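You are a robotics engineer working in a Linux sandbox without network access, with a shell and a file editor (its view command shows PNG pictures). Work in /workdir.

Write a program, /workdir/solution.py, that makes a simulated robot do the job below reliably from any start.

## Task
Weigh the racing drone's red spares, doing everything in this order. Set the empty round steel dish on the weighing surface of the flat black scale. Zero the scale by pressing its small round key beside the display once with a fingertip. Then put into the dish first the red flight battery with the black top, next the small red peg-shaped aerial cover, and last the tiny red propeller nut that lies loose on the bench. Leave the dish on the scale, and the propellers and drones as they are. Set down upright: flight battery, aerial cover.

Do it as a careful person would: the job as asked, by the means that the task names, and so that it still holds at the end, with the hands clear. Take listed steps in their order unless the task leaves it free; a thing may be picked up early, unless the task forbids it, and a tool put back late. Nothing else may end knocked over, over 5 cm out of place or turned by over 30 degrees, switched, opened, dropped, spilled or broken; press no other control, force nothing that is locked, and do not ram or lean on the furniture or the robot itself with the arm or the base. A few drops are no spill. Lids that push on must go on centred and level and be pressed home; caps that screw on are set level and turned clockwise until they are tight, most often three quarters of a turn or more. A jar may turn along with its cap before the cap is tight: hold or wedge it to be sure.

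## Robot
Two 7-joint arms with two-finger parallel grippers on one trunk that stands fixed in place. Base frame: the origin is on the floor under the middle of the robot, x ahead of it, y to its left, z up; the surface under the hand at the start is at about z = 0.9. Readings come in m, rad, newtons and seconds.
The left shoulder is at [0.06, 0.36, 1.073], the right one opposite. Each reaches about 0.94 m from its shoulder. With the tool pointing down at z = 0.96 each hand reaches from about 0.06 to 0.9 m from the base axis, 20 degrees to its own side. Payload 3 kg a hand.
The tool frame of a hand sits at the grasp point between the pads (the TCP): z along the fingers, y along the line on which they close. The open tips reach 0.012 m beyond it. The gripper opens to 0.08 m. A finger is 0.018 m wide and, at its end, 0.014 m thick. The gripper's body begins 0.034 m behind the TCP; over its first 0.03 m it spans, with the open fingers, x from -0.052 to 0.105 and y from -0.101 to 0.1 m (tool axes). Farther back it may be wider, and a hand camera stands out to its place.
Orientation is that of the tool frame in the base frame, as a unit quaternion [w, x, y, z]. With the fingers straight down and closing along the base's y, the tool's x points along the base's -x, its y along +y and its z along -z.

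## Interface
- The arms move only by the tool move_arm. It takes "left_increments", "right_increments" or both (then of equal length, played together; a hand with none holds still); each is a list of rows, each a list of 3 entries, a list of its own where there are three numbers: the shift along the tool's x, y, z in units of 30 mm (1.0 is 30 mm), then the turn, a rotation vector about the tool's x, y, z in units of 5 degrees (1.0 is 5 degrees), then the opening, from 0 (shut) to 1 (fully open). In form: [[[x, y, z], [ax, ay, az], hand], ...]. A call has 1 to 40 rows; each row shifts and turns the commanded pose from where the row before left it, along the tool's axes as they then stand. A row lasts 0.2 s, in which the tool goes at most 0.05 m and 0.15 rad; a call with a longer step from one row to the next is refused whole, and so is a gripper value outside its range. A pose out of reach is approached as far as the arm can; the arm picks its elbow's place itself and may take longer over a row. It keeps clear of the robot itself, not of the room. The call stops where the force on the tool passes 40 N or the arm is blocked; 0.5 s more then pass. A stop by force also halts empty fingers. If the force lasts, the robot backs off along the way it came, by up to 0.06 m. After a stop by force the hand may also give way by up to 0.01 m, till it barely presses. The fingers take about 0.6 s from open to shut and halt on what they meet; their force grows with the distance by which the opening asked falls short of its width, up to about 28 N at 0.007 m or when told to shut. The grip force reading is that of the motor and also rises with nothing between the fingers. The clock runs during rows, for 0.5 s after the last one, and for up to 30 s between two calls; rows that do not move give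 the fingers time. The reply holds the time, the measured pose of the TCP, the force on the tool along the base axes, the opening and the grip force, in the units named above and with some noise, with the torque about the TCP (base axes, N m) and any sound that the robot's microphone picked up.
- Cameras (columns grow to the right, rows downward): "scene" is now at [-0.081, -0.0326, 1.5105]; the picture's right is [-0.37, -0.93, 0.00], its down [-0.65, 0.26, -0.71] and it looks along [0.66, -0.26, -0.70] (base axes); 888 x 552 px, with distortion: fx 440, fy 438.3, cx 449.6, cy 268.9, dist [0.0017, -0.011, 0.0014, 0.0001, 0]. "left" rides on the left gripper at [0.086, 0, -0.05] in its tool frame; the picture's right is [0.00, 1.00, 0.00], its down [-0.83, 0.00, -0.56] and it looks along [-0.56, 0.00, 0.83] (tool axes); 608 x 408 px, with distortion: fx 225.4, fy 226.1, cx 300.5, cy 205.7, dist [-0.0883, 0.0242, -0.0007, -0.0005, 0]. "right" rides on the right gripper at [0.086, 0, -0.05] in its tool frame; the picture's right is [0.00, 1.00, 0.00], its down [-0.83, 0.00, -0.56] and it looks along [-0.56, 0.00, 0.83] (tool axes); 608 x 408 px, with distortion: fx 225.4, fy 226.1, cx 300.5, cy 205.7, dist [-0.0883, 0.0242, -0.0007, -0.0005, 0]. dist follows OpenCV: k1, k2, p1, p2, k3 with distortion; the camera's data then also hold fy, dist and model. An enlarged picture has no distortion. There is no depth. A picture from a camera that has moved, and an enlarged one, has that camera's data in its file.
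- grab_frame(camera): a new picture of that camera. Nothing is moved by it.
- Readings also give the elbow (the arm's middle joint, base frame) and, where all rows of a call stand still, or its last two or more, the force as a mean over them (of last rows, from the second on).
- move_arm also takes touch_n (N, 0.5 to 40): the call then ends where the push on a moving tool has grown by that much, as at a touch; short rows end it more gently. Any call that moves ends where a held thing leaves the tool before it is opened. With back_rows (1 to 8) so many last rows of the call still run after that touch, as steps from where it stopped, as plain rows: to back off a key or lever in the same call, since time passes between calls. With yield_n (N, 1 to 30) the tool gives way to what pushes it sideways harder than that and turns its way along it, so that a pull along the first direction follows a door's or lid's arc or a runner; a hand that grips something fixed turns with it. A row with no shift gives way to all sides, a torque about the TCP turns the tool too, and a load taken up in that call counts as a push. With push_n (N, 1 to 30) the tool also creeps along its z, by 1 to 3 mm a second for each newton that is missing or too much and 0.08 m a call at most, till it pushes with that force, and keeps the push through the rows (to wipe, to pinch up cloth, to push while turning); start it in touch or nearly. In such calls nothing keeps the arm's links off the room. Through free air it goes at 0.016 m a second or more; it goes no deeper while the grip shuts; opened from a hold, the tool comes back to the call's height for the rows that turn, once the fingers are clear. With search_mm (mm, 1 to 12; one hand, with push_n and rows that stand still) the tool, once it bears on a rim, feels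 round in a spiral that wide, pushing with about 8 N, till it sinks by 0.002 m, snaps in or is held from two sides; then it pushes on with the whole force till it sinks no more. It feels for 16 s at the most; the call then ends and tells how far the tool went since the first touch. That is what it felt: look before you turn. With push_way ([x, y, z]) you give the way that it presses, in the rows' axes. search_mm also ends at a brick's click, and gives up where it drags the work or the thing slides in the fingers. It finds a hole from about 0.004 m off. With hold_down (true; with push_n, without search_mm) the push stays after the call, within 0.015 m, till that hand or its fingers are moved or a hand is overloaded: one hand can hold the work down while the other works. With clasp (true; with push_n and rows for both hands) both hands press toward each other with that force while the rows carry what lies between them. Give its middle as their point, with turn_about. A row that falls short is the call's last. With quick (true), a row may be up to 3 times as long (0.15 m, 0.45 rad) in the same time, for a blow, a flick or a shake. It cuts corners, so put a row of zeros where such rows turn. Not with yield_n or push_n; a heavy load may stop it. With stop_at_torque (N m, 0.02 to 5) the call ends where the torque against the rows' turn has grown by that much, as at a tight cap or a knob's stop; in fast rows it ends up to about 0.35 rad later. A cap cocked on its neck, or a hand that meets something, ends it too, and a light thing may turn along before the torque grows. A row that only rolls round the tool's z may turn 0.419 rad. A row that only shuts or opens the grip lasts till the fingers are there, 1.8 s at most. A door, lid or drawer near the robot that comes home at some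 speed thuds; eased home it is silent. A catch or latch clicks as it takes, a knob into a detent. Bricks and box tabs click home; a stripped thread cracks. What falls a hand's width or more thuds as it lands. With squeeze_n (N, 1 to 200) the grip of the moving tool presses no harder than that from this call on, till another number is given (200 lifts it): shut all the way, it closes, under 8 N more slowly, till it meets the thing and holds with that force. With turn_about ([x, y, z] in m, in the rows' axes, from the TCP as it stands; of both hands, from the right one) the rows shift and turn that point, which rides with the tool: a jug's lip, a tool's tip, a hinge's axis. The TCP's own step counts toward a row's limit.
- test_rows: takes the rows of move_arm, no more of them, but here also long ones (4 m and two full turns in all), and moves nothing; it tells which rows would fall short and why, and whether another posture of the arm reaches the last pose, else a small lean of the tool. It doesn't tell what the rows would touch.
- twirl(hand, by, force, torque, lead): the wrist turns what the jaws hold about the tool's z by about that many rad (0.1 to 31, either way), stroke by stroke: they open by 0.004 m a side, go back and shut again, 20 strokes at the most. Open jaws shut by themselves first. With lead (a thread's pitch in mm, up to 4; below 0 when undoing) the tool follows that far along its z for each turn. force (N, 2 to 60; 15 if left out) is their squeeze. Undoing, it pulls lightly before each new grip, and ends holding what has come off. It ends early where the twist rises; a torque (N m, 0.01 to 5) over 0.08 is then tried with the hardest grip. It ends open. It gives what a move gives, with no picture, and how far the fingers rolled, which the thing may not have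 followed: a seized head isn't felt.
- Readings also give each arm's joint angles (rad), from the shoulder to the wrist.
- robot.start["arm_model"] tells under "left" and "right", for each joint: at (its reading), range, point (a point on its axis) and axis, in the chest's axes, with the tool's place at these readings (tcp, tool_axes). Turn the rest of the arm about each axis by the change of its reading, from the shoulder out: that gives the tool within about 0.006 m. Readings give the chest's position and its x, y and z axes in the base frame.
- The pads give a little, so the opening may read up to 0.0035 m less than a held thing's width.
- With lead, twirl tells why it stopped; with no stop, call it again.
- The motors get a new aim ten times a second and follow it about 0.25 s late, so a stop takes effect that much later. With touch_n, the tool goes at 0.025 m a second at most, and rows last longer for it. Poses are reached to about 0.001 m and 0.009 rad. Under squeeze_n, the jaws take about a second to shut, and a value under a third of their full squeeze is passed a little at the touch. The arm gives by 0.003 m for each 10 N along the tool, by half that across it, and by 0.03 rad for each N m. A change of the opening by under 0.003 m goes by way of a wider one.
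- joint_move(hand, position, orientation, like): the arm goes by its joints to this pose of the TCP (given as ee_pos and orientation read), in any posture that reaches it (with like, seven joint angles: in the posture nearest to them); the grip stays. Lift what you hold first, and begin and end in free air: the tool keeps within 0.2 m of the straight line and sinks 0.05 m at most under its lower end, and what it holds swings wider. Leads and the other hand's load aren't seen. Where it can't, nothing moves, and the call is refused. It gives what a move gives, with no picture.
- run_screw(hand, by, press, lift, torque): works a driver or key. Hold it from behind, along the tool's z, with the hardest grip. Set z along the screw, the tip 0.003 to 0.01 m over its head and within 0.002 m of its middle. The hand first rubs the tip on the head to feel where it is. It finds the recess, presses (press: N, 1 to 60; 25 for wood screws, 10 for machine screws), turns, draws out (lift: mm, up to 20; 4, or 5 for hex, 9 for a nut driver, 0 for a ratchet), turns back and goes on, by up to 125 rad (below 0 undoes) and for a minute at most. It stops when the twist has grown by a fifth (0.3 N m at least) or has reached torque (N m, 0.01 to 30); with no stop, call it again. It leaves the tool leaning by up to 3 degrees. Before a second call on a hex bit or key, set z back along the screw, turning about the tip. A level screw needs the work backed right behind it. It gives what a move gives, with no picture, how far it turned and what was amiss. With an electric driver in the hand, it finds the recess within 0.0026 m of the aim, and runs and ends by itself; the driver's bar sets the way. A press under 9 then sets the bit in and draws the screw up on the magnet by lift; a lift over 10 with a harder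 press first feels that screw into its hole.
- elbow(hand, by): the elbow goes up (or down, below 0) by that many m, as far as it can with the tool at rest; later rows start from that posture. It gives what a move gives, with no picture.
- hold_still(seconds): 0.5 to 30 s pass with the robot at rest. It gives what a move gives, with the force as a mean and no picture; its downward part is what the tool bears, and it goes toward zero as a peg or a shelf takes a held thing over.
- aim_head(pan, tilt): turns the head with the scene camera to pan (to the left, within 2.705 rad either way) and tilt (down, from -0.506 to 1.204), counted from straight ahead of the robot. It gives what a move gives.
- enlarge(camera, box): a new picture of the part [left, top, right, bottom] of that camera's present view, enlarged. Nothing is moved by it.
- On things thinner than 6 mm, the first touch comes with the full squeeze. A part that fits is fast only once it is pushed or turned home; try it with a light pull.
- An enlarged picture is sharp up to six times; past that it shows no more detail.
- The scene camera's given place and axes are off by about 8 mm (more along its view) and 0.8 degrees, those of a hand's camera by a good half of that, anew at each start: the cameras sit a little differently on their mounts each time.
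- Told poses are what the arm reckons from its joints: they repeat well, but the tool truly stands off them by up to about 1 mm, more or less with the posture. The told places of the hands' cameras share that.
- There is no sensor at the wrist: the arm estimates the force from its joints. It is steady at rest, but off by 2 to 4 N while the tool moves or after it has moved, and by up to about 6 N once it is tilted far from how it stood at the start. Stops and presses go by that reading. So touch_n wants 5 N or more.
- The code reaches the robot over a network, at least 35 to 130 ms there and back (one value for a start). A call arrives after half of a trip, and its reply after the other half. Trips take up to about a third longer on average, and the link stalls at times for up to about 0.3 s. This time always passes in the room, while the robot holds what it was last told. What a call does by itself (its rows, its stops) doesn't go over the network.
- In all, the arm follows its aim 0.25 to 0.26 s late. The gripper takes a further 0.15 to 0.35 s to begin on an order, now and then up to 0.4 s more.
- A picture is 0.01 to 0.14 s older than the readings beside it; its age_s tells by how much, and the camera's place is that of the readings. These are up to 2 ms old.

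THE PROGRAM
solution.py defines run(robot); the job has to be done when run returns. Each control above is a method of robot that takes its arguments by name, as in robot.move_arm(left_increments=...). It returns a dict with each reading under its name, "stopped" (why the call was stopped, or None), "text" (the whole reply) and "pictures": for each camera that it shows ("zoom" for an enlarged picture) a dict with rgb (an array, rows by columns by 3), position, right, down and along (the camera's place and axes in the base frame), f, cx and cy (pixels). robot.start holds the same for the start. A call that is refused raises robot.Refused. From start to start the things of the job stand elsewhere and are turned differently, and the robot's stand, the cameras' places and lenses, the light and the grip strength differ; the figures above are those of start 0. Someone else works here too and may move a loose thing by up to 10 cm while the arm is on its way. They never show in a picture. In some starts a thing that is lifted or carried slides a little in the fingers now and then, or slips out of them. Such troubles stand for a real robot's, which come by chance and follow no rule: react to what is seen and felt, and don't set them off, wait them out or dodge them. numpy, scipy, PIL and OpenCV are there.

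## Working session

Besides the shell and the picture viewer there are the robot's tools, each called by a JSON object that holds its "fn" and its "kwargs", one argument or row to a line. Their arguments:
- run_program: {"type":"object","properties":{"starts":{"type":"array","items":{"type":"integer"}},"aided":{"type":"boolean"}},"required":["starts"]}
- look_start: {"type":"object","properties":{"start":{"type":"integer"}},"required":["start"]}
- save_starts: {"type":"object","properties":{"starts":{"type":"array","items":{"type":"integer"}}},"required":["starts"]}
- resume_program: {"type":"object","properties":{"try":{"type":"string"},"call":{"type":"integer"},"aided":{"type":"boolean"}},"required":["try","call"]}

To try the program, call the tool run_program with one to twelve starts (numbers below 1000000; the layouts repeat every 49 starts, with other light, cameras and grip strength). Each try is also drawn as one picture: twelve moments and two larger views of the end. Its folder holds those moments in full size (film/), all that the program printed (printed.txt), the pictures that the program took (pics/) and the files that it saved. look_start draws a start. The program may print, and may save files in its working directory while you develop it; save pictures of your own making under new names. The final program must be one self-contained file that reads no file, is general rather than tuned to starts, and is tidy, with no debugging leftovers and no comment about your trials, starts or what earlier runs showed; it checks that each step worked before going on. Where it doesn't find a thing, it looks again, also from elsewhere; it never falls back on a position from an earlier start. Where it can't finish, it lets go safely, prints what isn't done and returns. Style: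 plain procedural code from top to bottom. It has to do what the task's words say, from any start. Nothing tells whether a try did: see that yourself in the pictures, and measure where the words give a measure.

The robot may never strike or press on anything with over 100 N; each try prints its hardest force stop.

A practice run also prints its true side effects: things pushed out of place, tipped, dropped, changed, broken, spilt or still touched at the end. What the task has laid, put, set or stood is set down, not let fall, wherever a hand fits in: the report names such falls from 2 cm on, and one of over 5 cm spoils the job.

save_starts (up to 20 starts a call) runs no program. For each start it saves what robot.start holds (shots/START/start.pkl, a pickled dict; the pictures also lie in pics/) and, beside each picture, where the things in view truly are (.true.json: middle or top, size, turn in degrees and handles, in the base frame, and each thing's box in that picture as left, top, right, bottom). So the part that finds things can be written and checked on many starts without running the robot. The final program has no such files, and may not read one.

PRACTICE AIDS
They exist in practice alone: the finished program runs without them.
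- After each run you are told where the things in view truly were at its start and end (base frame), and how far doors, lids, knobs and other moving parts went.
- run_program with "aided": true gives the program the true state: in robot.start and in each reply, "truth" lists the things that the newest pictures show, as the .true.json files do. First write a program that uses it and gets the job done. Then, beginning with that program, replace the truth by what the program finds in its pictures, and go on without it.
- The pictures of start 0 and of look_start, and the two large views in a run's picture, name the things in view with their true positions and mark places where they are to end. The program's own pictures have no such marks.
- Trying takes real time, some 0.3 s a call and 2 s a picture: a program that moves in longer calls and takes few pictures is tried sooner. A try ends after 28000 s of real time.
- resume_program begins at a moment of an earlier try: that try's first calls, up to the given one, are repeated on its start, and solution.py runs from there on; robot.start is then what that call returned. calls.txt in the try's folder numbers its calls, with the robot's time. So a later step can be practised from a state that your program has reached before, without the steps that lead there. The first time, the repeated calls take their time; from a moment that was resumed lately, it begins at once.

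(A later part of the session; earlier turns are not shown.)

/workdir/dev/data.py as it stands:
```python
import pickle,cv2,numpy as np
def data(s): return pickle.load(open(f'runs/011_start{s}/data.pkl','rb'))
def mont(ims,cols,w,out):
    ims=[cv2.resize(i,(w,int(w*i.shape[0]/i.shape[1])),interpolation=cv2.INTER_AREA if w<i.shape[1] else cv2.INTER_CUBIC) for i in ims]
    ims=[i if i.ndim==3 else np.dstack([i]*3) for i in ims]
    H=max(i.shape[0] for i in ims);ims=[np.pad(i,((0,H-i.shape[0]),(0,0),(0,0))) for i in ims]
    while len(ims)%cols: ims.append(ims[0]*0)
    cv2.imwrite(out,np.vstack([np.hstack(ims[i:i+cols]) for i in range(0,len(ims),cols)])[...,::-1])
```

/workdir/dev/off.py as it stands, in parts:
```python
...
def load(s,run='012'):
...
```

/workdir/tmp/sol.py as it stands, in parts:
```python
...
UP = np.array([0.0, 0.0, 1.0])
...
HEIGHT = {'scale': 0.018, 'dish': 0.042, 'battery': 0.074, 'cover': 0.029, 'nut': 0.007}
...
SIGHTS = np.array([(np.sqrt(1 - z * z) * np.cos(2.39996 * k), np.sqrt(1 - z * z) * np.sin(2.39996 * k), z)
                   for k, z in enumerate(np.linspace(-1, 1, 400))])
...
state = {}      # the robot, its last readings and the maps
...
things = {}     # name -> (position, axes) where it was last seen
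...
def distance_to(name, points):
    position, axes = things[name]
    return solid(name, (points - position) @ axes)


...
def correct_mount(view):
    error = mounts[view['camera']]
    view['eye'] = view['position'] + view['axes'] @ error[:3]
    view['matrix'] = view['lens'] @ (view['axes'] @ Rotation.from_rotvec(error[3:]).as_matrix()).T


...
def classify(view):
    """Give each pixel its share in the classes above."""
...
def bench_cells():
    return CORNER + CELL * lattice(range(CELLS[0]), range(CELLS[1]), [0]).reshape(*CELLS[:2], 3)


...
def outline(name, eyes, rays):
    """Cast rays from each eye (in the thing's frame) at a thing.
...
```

View /workdir/runs/013_start5/film.png

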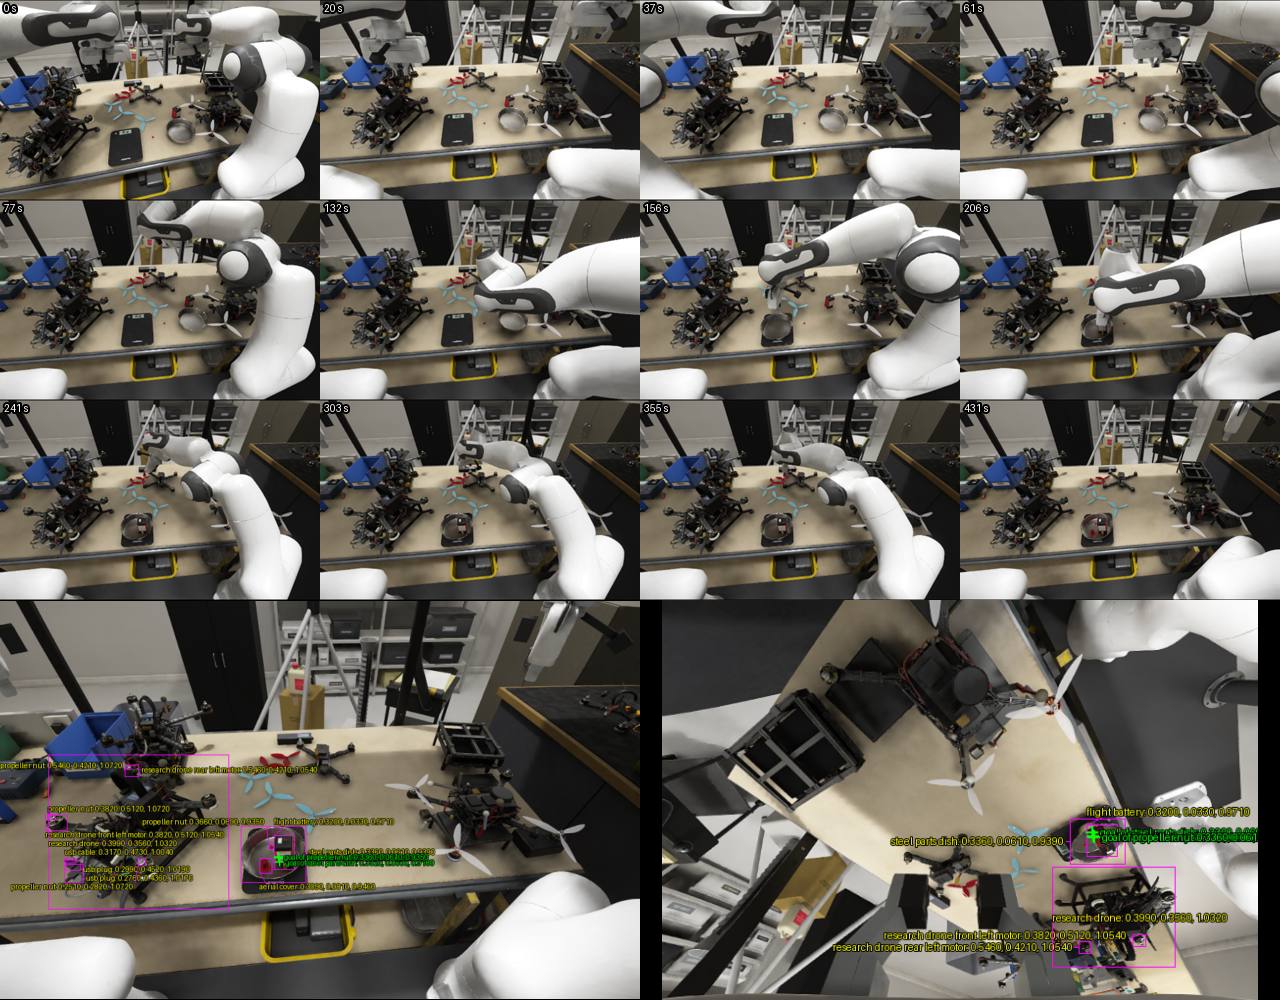

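```bash
cd /workdir && cat dev/off.py; cat > dev/v1.py <<'E'
import sys,pickle,numpy as np,cv2
sys.path.insert(0,'dev')
run=sys.argv[1]
V,mounts,gains,maps=pickle.load(open(run+'/views.pkl','rb'))
for i,(v,T,th,ar) in enumerate(V):
    if i>=28: print(i,v['camera'],np.round(v['position'],3),[(n[:30],t.get('yaw')) for n,t in T.items() if 'survey' in n and 'prop' in n])
print(list(T))
E
python dev/v1.py runs/013_start5 | cut -c1-330 | head -20; python dev/v1.py runs/013_start5 | tail -1; sed -n '/pick battery/,/put -> /p' runs/013_start5/log.txt | cut -c1-200
```

```text
import pickle,sys,time,glob
src=''.join(open(f).read() for f in sorted(glob.glob('src/[a-y]_*.py')))
open('tmp/sol.py','w').write(src);sys.path.insert(0,'tmp')
from sol import *
import sol
from data import mont
np.set_printoptions(precision=3,suppress=True,linewidth=220)
NAME={'scale':'kitchen scale','dish':'steel parts dish','battery':'flight battery','cover':'aerial cover','nut':'propeller nut'}
GAP={'survey':.08,'aerial':.04,'flight':.07,'kitchen':0,'propeller':.03,'steel':.03}
def load(s,run='012'):
    D=pickle.load(open(f'runs/{run}_start{s}/data.pkl','rb'));mounts.update(pickle.load(open(f'tmp/mount2_{s}.pkl','rb')))
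    V=[make_view(c,p) for t,c,p,T in D]
    for c in mounts:gains[c]=white_balance([v for v,d in zip(V,D) if v['camera']==c and d[0][:4] in('head','surv')])
    for v,d in zip(V,D):
        classify(v)
        if v['camera']!='scene':
            R=v['axes']@np.array([[0,1,0],[-.829,0,-.559],[-.559,0,.829]]);mask_fingers(v,v['position']-R@[.086,0,-.05],R,.004 if run=='012' else GAP[d[0].split()[0]])
    if 'outlines' not in state:t=time.time();state['outlines']={n:outline(n,SIGHTS*.35,500) for n in HEIGHT};print('outlines',time.time()-t)
    return D,V
def true(T,n):
    t=T[NAME[n]];R=spin(t['yaw']-(90 if n=='scale' else 0));p=np.r_[t['centre'][:2],t['foot_top_z'][0]]
    return p-(R@[0,.0033,0] if n=='battery' else 0),R
def err(T,n,f):
    if f[1] is None:return 'none'
    p,R=true(T,n);a=np.degrees(np.arctan2(*(R.T@f[2])[1::-1,0]));a=(a+90)%180-90 if n=='battery' else a if n=='scale' else 0
    return '%s %.2f/%.2f (%.1f %.1f) %s%s'%(n[:4],f[0],sorted([0]+[g[0] for g in state['fits']])[-2],*((f[1]-p)[:2]*1000),'%.1fd'%a if a else '',' LYING' if f[2][2,2]<.9 else '')
COL={RED:(255,0,0),DARK:(0,0,255),PALE:(255,255,255),GREEN:(0,255,0),GLOSSY:(0,0,255),STEEL:(0,255,255),EDGE:(255,0,255)}
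def overlay(v,n,p,R,size=300):
    X=p+R@(UP*HEIGHT[n]/2);u=project(v,X);k=1.4*np.hypot(RADIUS[n],HEIGHT[n]/2)*v['lens'][0,0]/((X-v['eye'])@v['matrix'][2])/(size/2)
    M=np.array([[k,0,u[0]-size/2*k],[0,k,u[1]-size/2*k]]);im=cv2.warpAffine((255*(v['rgb']/255)**.7).astype(np.uint8),M,(size,size),flags=cv2.WARP_INVERSE_MAP|cv2.INTER_CUBIC)
    P,c=outline(n,((v['eye']-p)@R)[None],5000)
    for q,cc in zip(((project(v,p+P[0]@R.T)-u)/k+size/2).astype(int),c[0]):
        if cc in COL and q.min()>=0 and q.max()<size:im[q[1],q[0]]=COL[cc]
    return im
28 right [ 0.828 -0.076  1.277] []
29 right [ 0.832 -0.115  1.277] []
30 right [ 0.452 -0.136  1.076] []
31 right [ 0.456 -0.134  1.028] []
32 right [ 0.405 -0.038  1.067] []
33 right [0.36  0.052 1.052] []
34 right [0.36  0.053 1.052] []
35 right [ 0.458 -0.142  1.082] []
36 right [ 0.457 -0.141  1.031] []
37 right [ 0.321 -0.063  1.09 ] []
38 right [0.896 0.03  1.086] []
39 right [0.896 0.028 1.033] []
40 right [ 0.826 -0.004  1.09 ] []
41 right [ 0.822 -0.022  1.09 ] []
42 right [0.784 0.045 1.09 ] []
43 scene [-0.074 -0.009  1.513] []
44 right [0.89  0.029 1.092] []
45 right [0.89  0.03  1.038] []
46 right [ 0.826 -0.005  1.09 ] []
47 right [ 0.823 -0.022  1.09 ] []
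['steel parts dish', 'kitchen scale pan', 'kitchen scale tare button', 'flight battery', 'dish', 'aerial cover', 'propeller nut', 'research drone rear right motor', 'large clockwise propeller', 'survey drone front left motor', 'second research drone front right motor', 'sensor frame', 'research drone front left motor', 'research drone rear left motor', 'usb plug', 'research drone', 'usb cable', 'research drone front right motor', 'kitchen scale', 'medium anticlockwise propeller', 'far racing drone front left motor', 'small anticlockwise propeller', 'second research drone rear right motor', 'small clockwise propeller', 'large anticlockwise propeller', 'survey drone front right motor', 'survey drone', 'far racing drone front right motor', 'racing drone', 'far racing drone rear right motor', 'far racing drone rear left motor', 'medium clockwise propeller', 'old battery']
  170 pick battery r [0.4891, -0.2324, 0.9635] y-70 l-17 b0 s0 [120 219 211 143 120  71  14  22]
  176    #116 m r [0.4898, -0.2323, 1.0583] y-70 l-16 b0 s0 sw8 q4 2.42 gap 0.0616 F [0.7, 0.4, 0.7] 
  177 snap -> view 35 right
  177 accept -> battery True 0.78 [ 0.49  -0.233  0.937] z[0. 0. 1.] yaw 112 TRUE [0.492, -0.231, 0.939] yaw -68.0 tilt 0 foot 0.9
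  178    #119 m r [0.4893, -0.232, 1.0079] y-70 l-17 b-0 s0 sw6 q4 2.48 gap 0.0616 F [0.7, 0.2, 1.8] 
  180 snap -> view 36 right
  180 accept -> battery True 0.77 [ 0.49  -0.231  0.937] z[0. 0. 1.] yaw 112 TRUE [0.492, -0.231, 0.939] yaw -68.0 tilt 0 foot 0.9
  182    #122 m r [0.4894, -0.2318, 0.9635] y-70 l-16 b0 s0 sw4 q4 2.52 gap 0.0616 F [0.4, 0.0, 3.3] 
  184    #123 m r [0.4896, -0.2317, 0.9632] y-70 l-16 b0 s0 sw4 q4 2.52 gap 0.0351 F [0.1, -0.1, 2.7] 
  186    #124 m r [0.4894, -0.2317, 0.9829] y-70 l-16 b-0 s0 sw5 q4 2.51 gap 0.0348 F [1.6, 0.5, -2.6] 
  186 pick -> True
  186 put in_dish
  193    #125 m r [0.3225, 0.0335, 1.0196] y88 l-16 b0 s0 sw4 q4 2.56 gap 0.0348 F [-0.6, 0.4, -0.3] 
  193 let_go [118 219 221 201 199 137  56  27]
  197    #126 m r [0.3234, 0.0342, 0.9959] y88 l-16 b0 s0 sw3 q4 2.58 gap 0.0348 F [-0.6, 0.4, 2.4] stopped in row 15 (right hand): the force on the tool changed by as much as was asked; the commanded
  198    #127 m r [0.3234, 0.0342, 0.996] y88 l-16 b0 s0 sw3 q4 2.58 gap 0.0408 F [-0.1, 0.5, 2.3] 
  200    #128 m r [0.3233, 0.0337, 0.9959] y88 l-16 b0 s0 sw3 q4 2.58 gap 0.0578 F [-0.2, 0.5, 2.1] 
  202    #129 m r [0.3234, 0.0341, 1.0666] y88 l-16 b0 s0 sw4 q4 2.50 gap 0.0578 F [0.1, 0.8, 0.9] 
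  202 put -> True
```

```bash
cd /workdir && cat >> dev/off.py <<'E'
def loadrun(run,cls=None):
    V,m,g,maps=pickle.load(open(run+'/views.pkl','rb'));mounts.update(m);gains.update(g);state.update(maps)
    for i,(v,T,th,ar) in enumerate(V):
        v['rgb']=cv2.imdecode(v['rgb'],-1);v['seen']=cv2.imdecode(v['seen'],-1);correct_mount(v)
        if cls is None or i in cls:classify(v)
    if 'outlines' not in state:state['outlines']={n:outline(n,SIGHTS*.35,500) for n in HEIGHT}
    return V
def bright(v):return (255*(v['rgb']/255)**.7).astype(np.uint8)
E
cat dev/data.py | head -30; cat > dev/v1.py <<'E'
from off import *
V=loadrun(sys.argv[1],[])
for i,(v,T,th,ar) in enumerate(V[:42]):
    if i>=26: print(i,v['camera'],[(n[:12],t['centre'],t.get('yaw')) for n,t in T.items() if 'large' in n])
H=state['heights'];im=cv2.applyColorMap((H/.12*255).clip(0,255).astype(np.uint8),cv2.COLORMAP_TURBO)[...,::-1]
im=cv2.resize(im[40:140,40:150][::-1,::-1],None,fx=5,fy=5,interpolation=cv2.INTER_NEAREST)
mont([bright(V[i][0]) for i in (18,21,30,35,36)]+[np.ascontiguousarray(im)],3,608,'tmp/a.png')
E
python dev/v1.py runs/013_start5
```

```text
import pickle,cv2,numpy as np
def data(s): return pickle.load(open(f'runs/011_start{s}/data.pkl','rb'))
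def mont(ims,cols,w,out):
    ims=[cv2.resize(i,(w,int(w*i.shape[0]/i.shape[1])),interpolation=cv2.INTER_AREA if w<i.shape[1] else cv2.INTER_CUBIC) for i in ims]
    ims=[i if i.ndim==3 else np.dstack([i]*3) for i in ims]
    H=max(i.shape[0] for i in ims);ims=[np.pad(i,((0,H-i.shape[0]),(0,0),(0,0))) for i in ims]
    while len(ims)%cols: ims.append(ims[0]*0)
    cv2.imwrite(out,np.vstack([np.hstack(ims[i:i+cols]) for i in range(0,len(ims),cols)])[...,::-1])
26 right [('large clockw', [0.517, -0.333, 0.986], -22.0), ('large anticl', [0.272, -0.353, 0.986], -150.0)]
27 right [('large clockw', [0.517, -0.333, 0.986], -22.0), ('large anticl', [0.272, -0.353, 0.986], -150.0)]
28 right [('large clockw', [0.517, -0.333, 0.986], -22.0), ('large anticl', [0.272, -0.353, 0.986], -150.0)]
29 right [('large clockw', [0.517, -0.333, 0.986], -22.0), ('large anticl', [0.272, -0.353, 0.986], -150.0)]
30 right [('large clockw', [0.517, -0.333, 0.986], -22.0), ('large anticl', [0.272, -0.353, 0.986], -150.0)]
31 right [('large clockw', [0.517, -0.333, 0.986], -22.0), ('large anticl', [0.272, -0.353, 0.986], -150.0)]
32 right [('large clockw', [0.517, -0.333, 0.986], -22.0), ('large anticl', [0.272, -0.353, 0.986], -150.0)]
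33 right [('large clockw', [0.517, -0.333, 0.986], -22.0), ('large anticl', [0.272, -0.353, 0.986], -150.0)]
34 right [('large clockw', [0.517, -0.333, 0.986], -22.0), ('large anticl', [0.272, -0.353, 0.986], -150.0)]
35 right [('large clockw', [0.517, -0.333, 0.986], -22.0), ('large anticl', [0.272, -0.353, 0.986], -150.0)]
36 right [('large clockw', [0.517, -0.333, 0.986], -22.0), ('large anticl', [0.272, -0.353, 0.986], -150.0)]
37 right [('large clockw', [0.516, -0.333, 0.988], -21.0), ('large anticl', [0.272, -0.355, 0.988], -150.0)]
38 right [('large clockw', [0.516, -0.333, 0.988], -21.0), ('large anticl', [0.272, -0.355, 0.988], -150.0)]
39 right [('large clockw', [0.516, -0.333, 0.988], -21.0), ('large anticl', [0.272, -0.355, 0.988], -150.0)]
40 right [('large clockw', [0.516, -0.333, 0.988], -21.0), ('large anticl', [0.272, -0.355, 0.988], -150.0)]
41 right [('large clockw', [0.516, -0.333, 0.988], -21.0), ('large anticl', [0.272, -0.355, 0.988], -150.0)]
```

View /workdir/tmp/a.png

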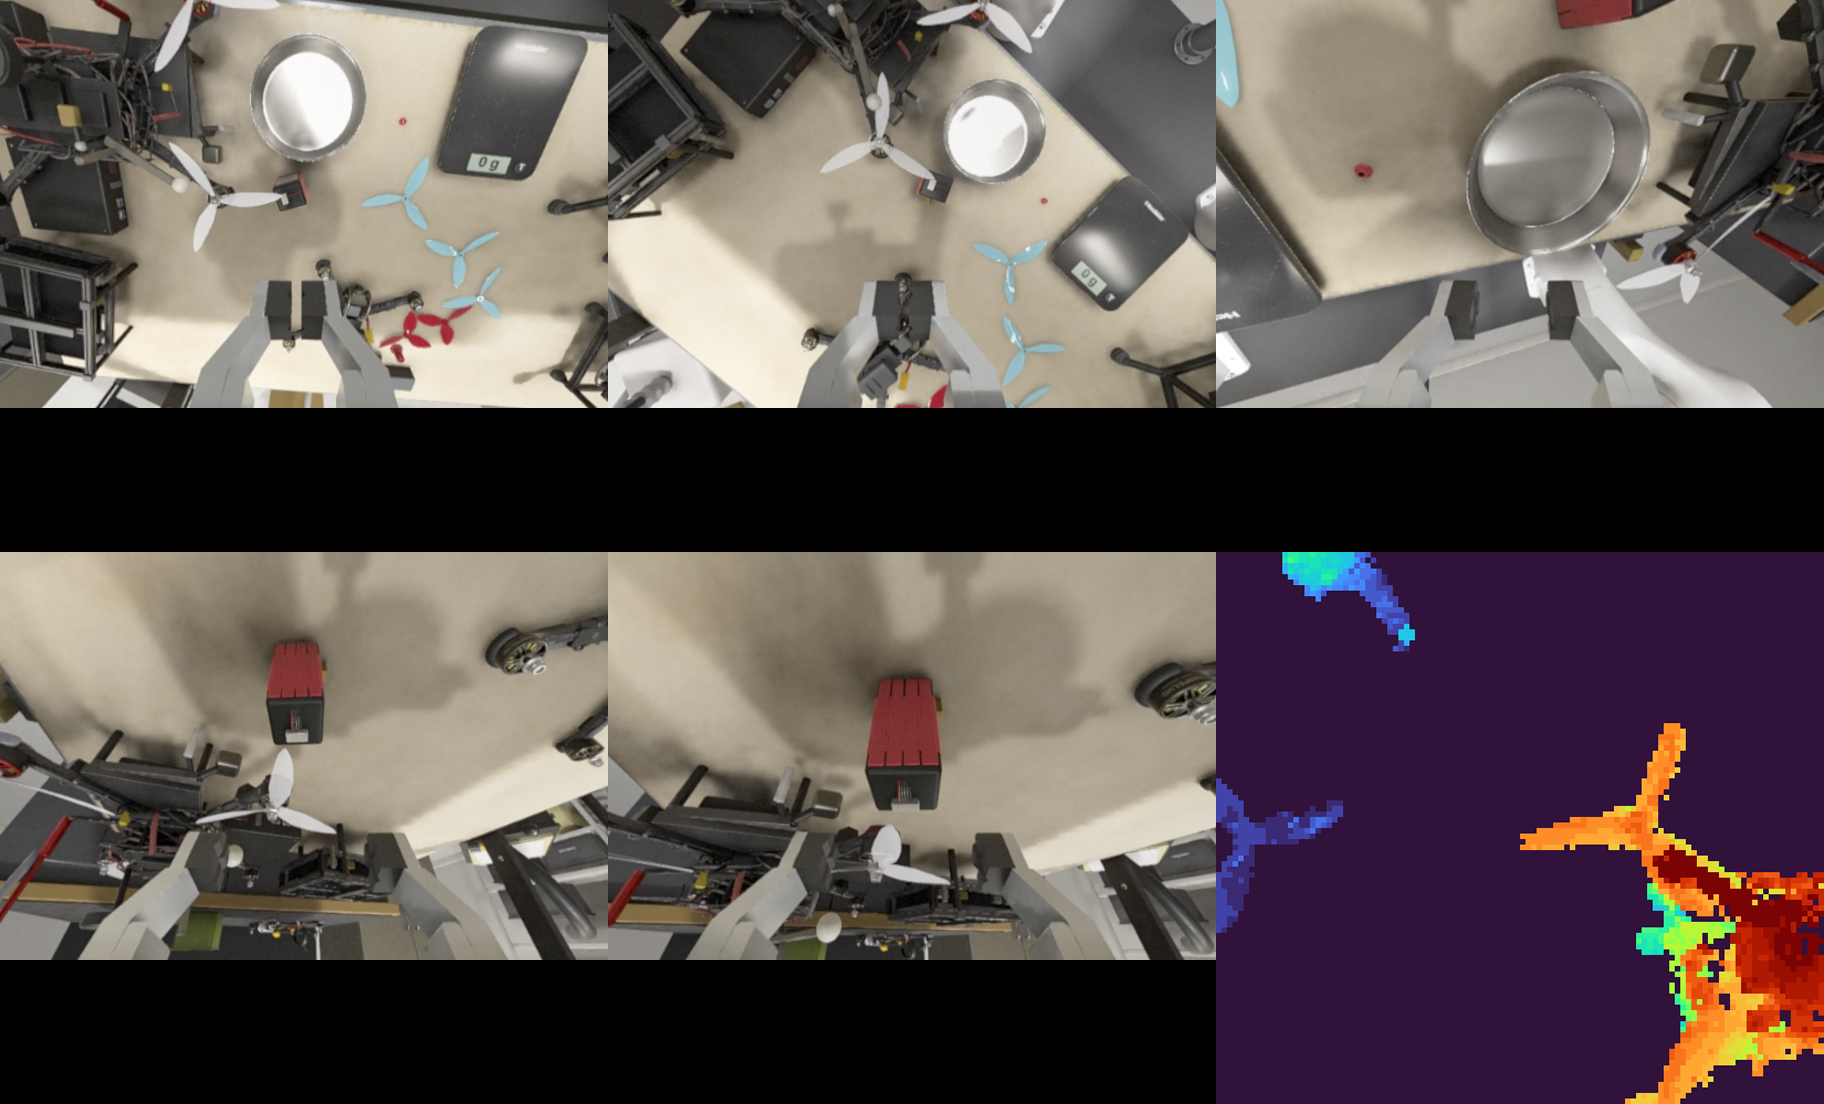

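```bash
cd /workdir && cat > dev/v1.py <<'E'
from off import *
V=loadrun('runs/013_start5',[])
things.update(V[35][2])
C=bench_cells()[state['heights']>.07];d=distance_to('battery',C+UP*.03);print('blade to battery side, mm',np.sort(d)[:8]*1000)
W=loadrun('runs/013_start17',[])
mont([bright(V[i][0]) for i in (32,33,34,37,39,-4,-1)]+[bright(W[i][0]) for i in (-4,-1)],3,608,'tmp/a.png')
E
python dev/v1.py
```

```text
blade to battery side, mm [-8.773 -7.262 -6.188 -4.841 -3.495 -2.421 -1.075  0.272]
```

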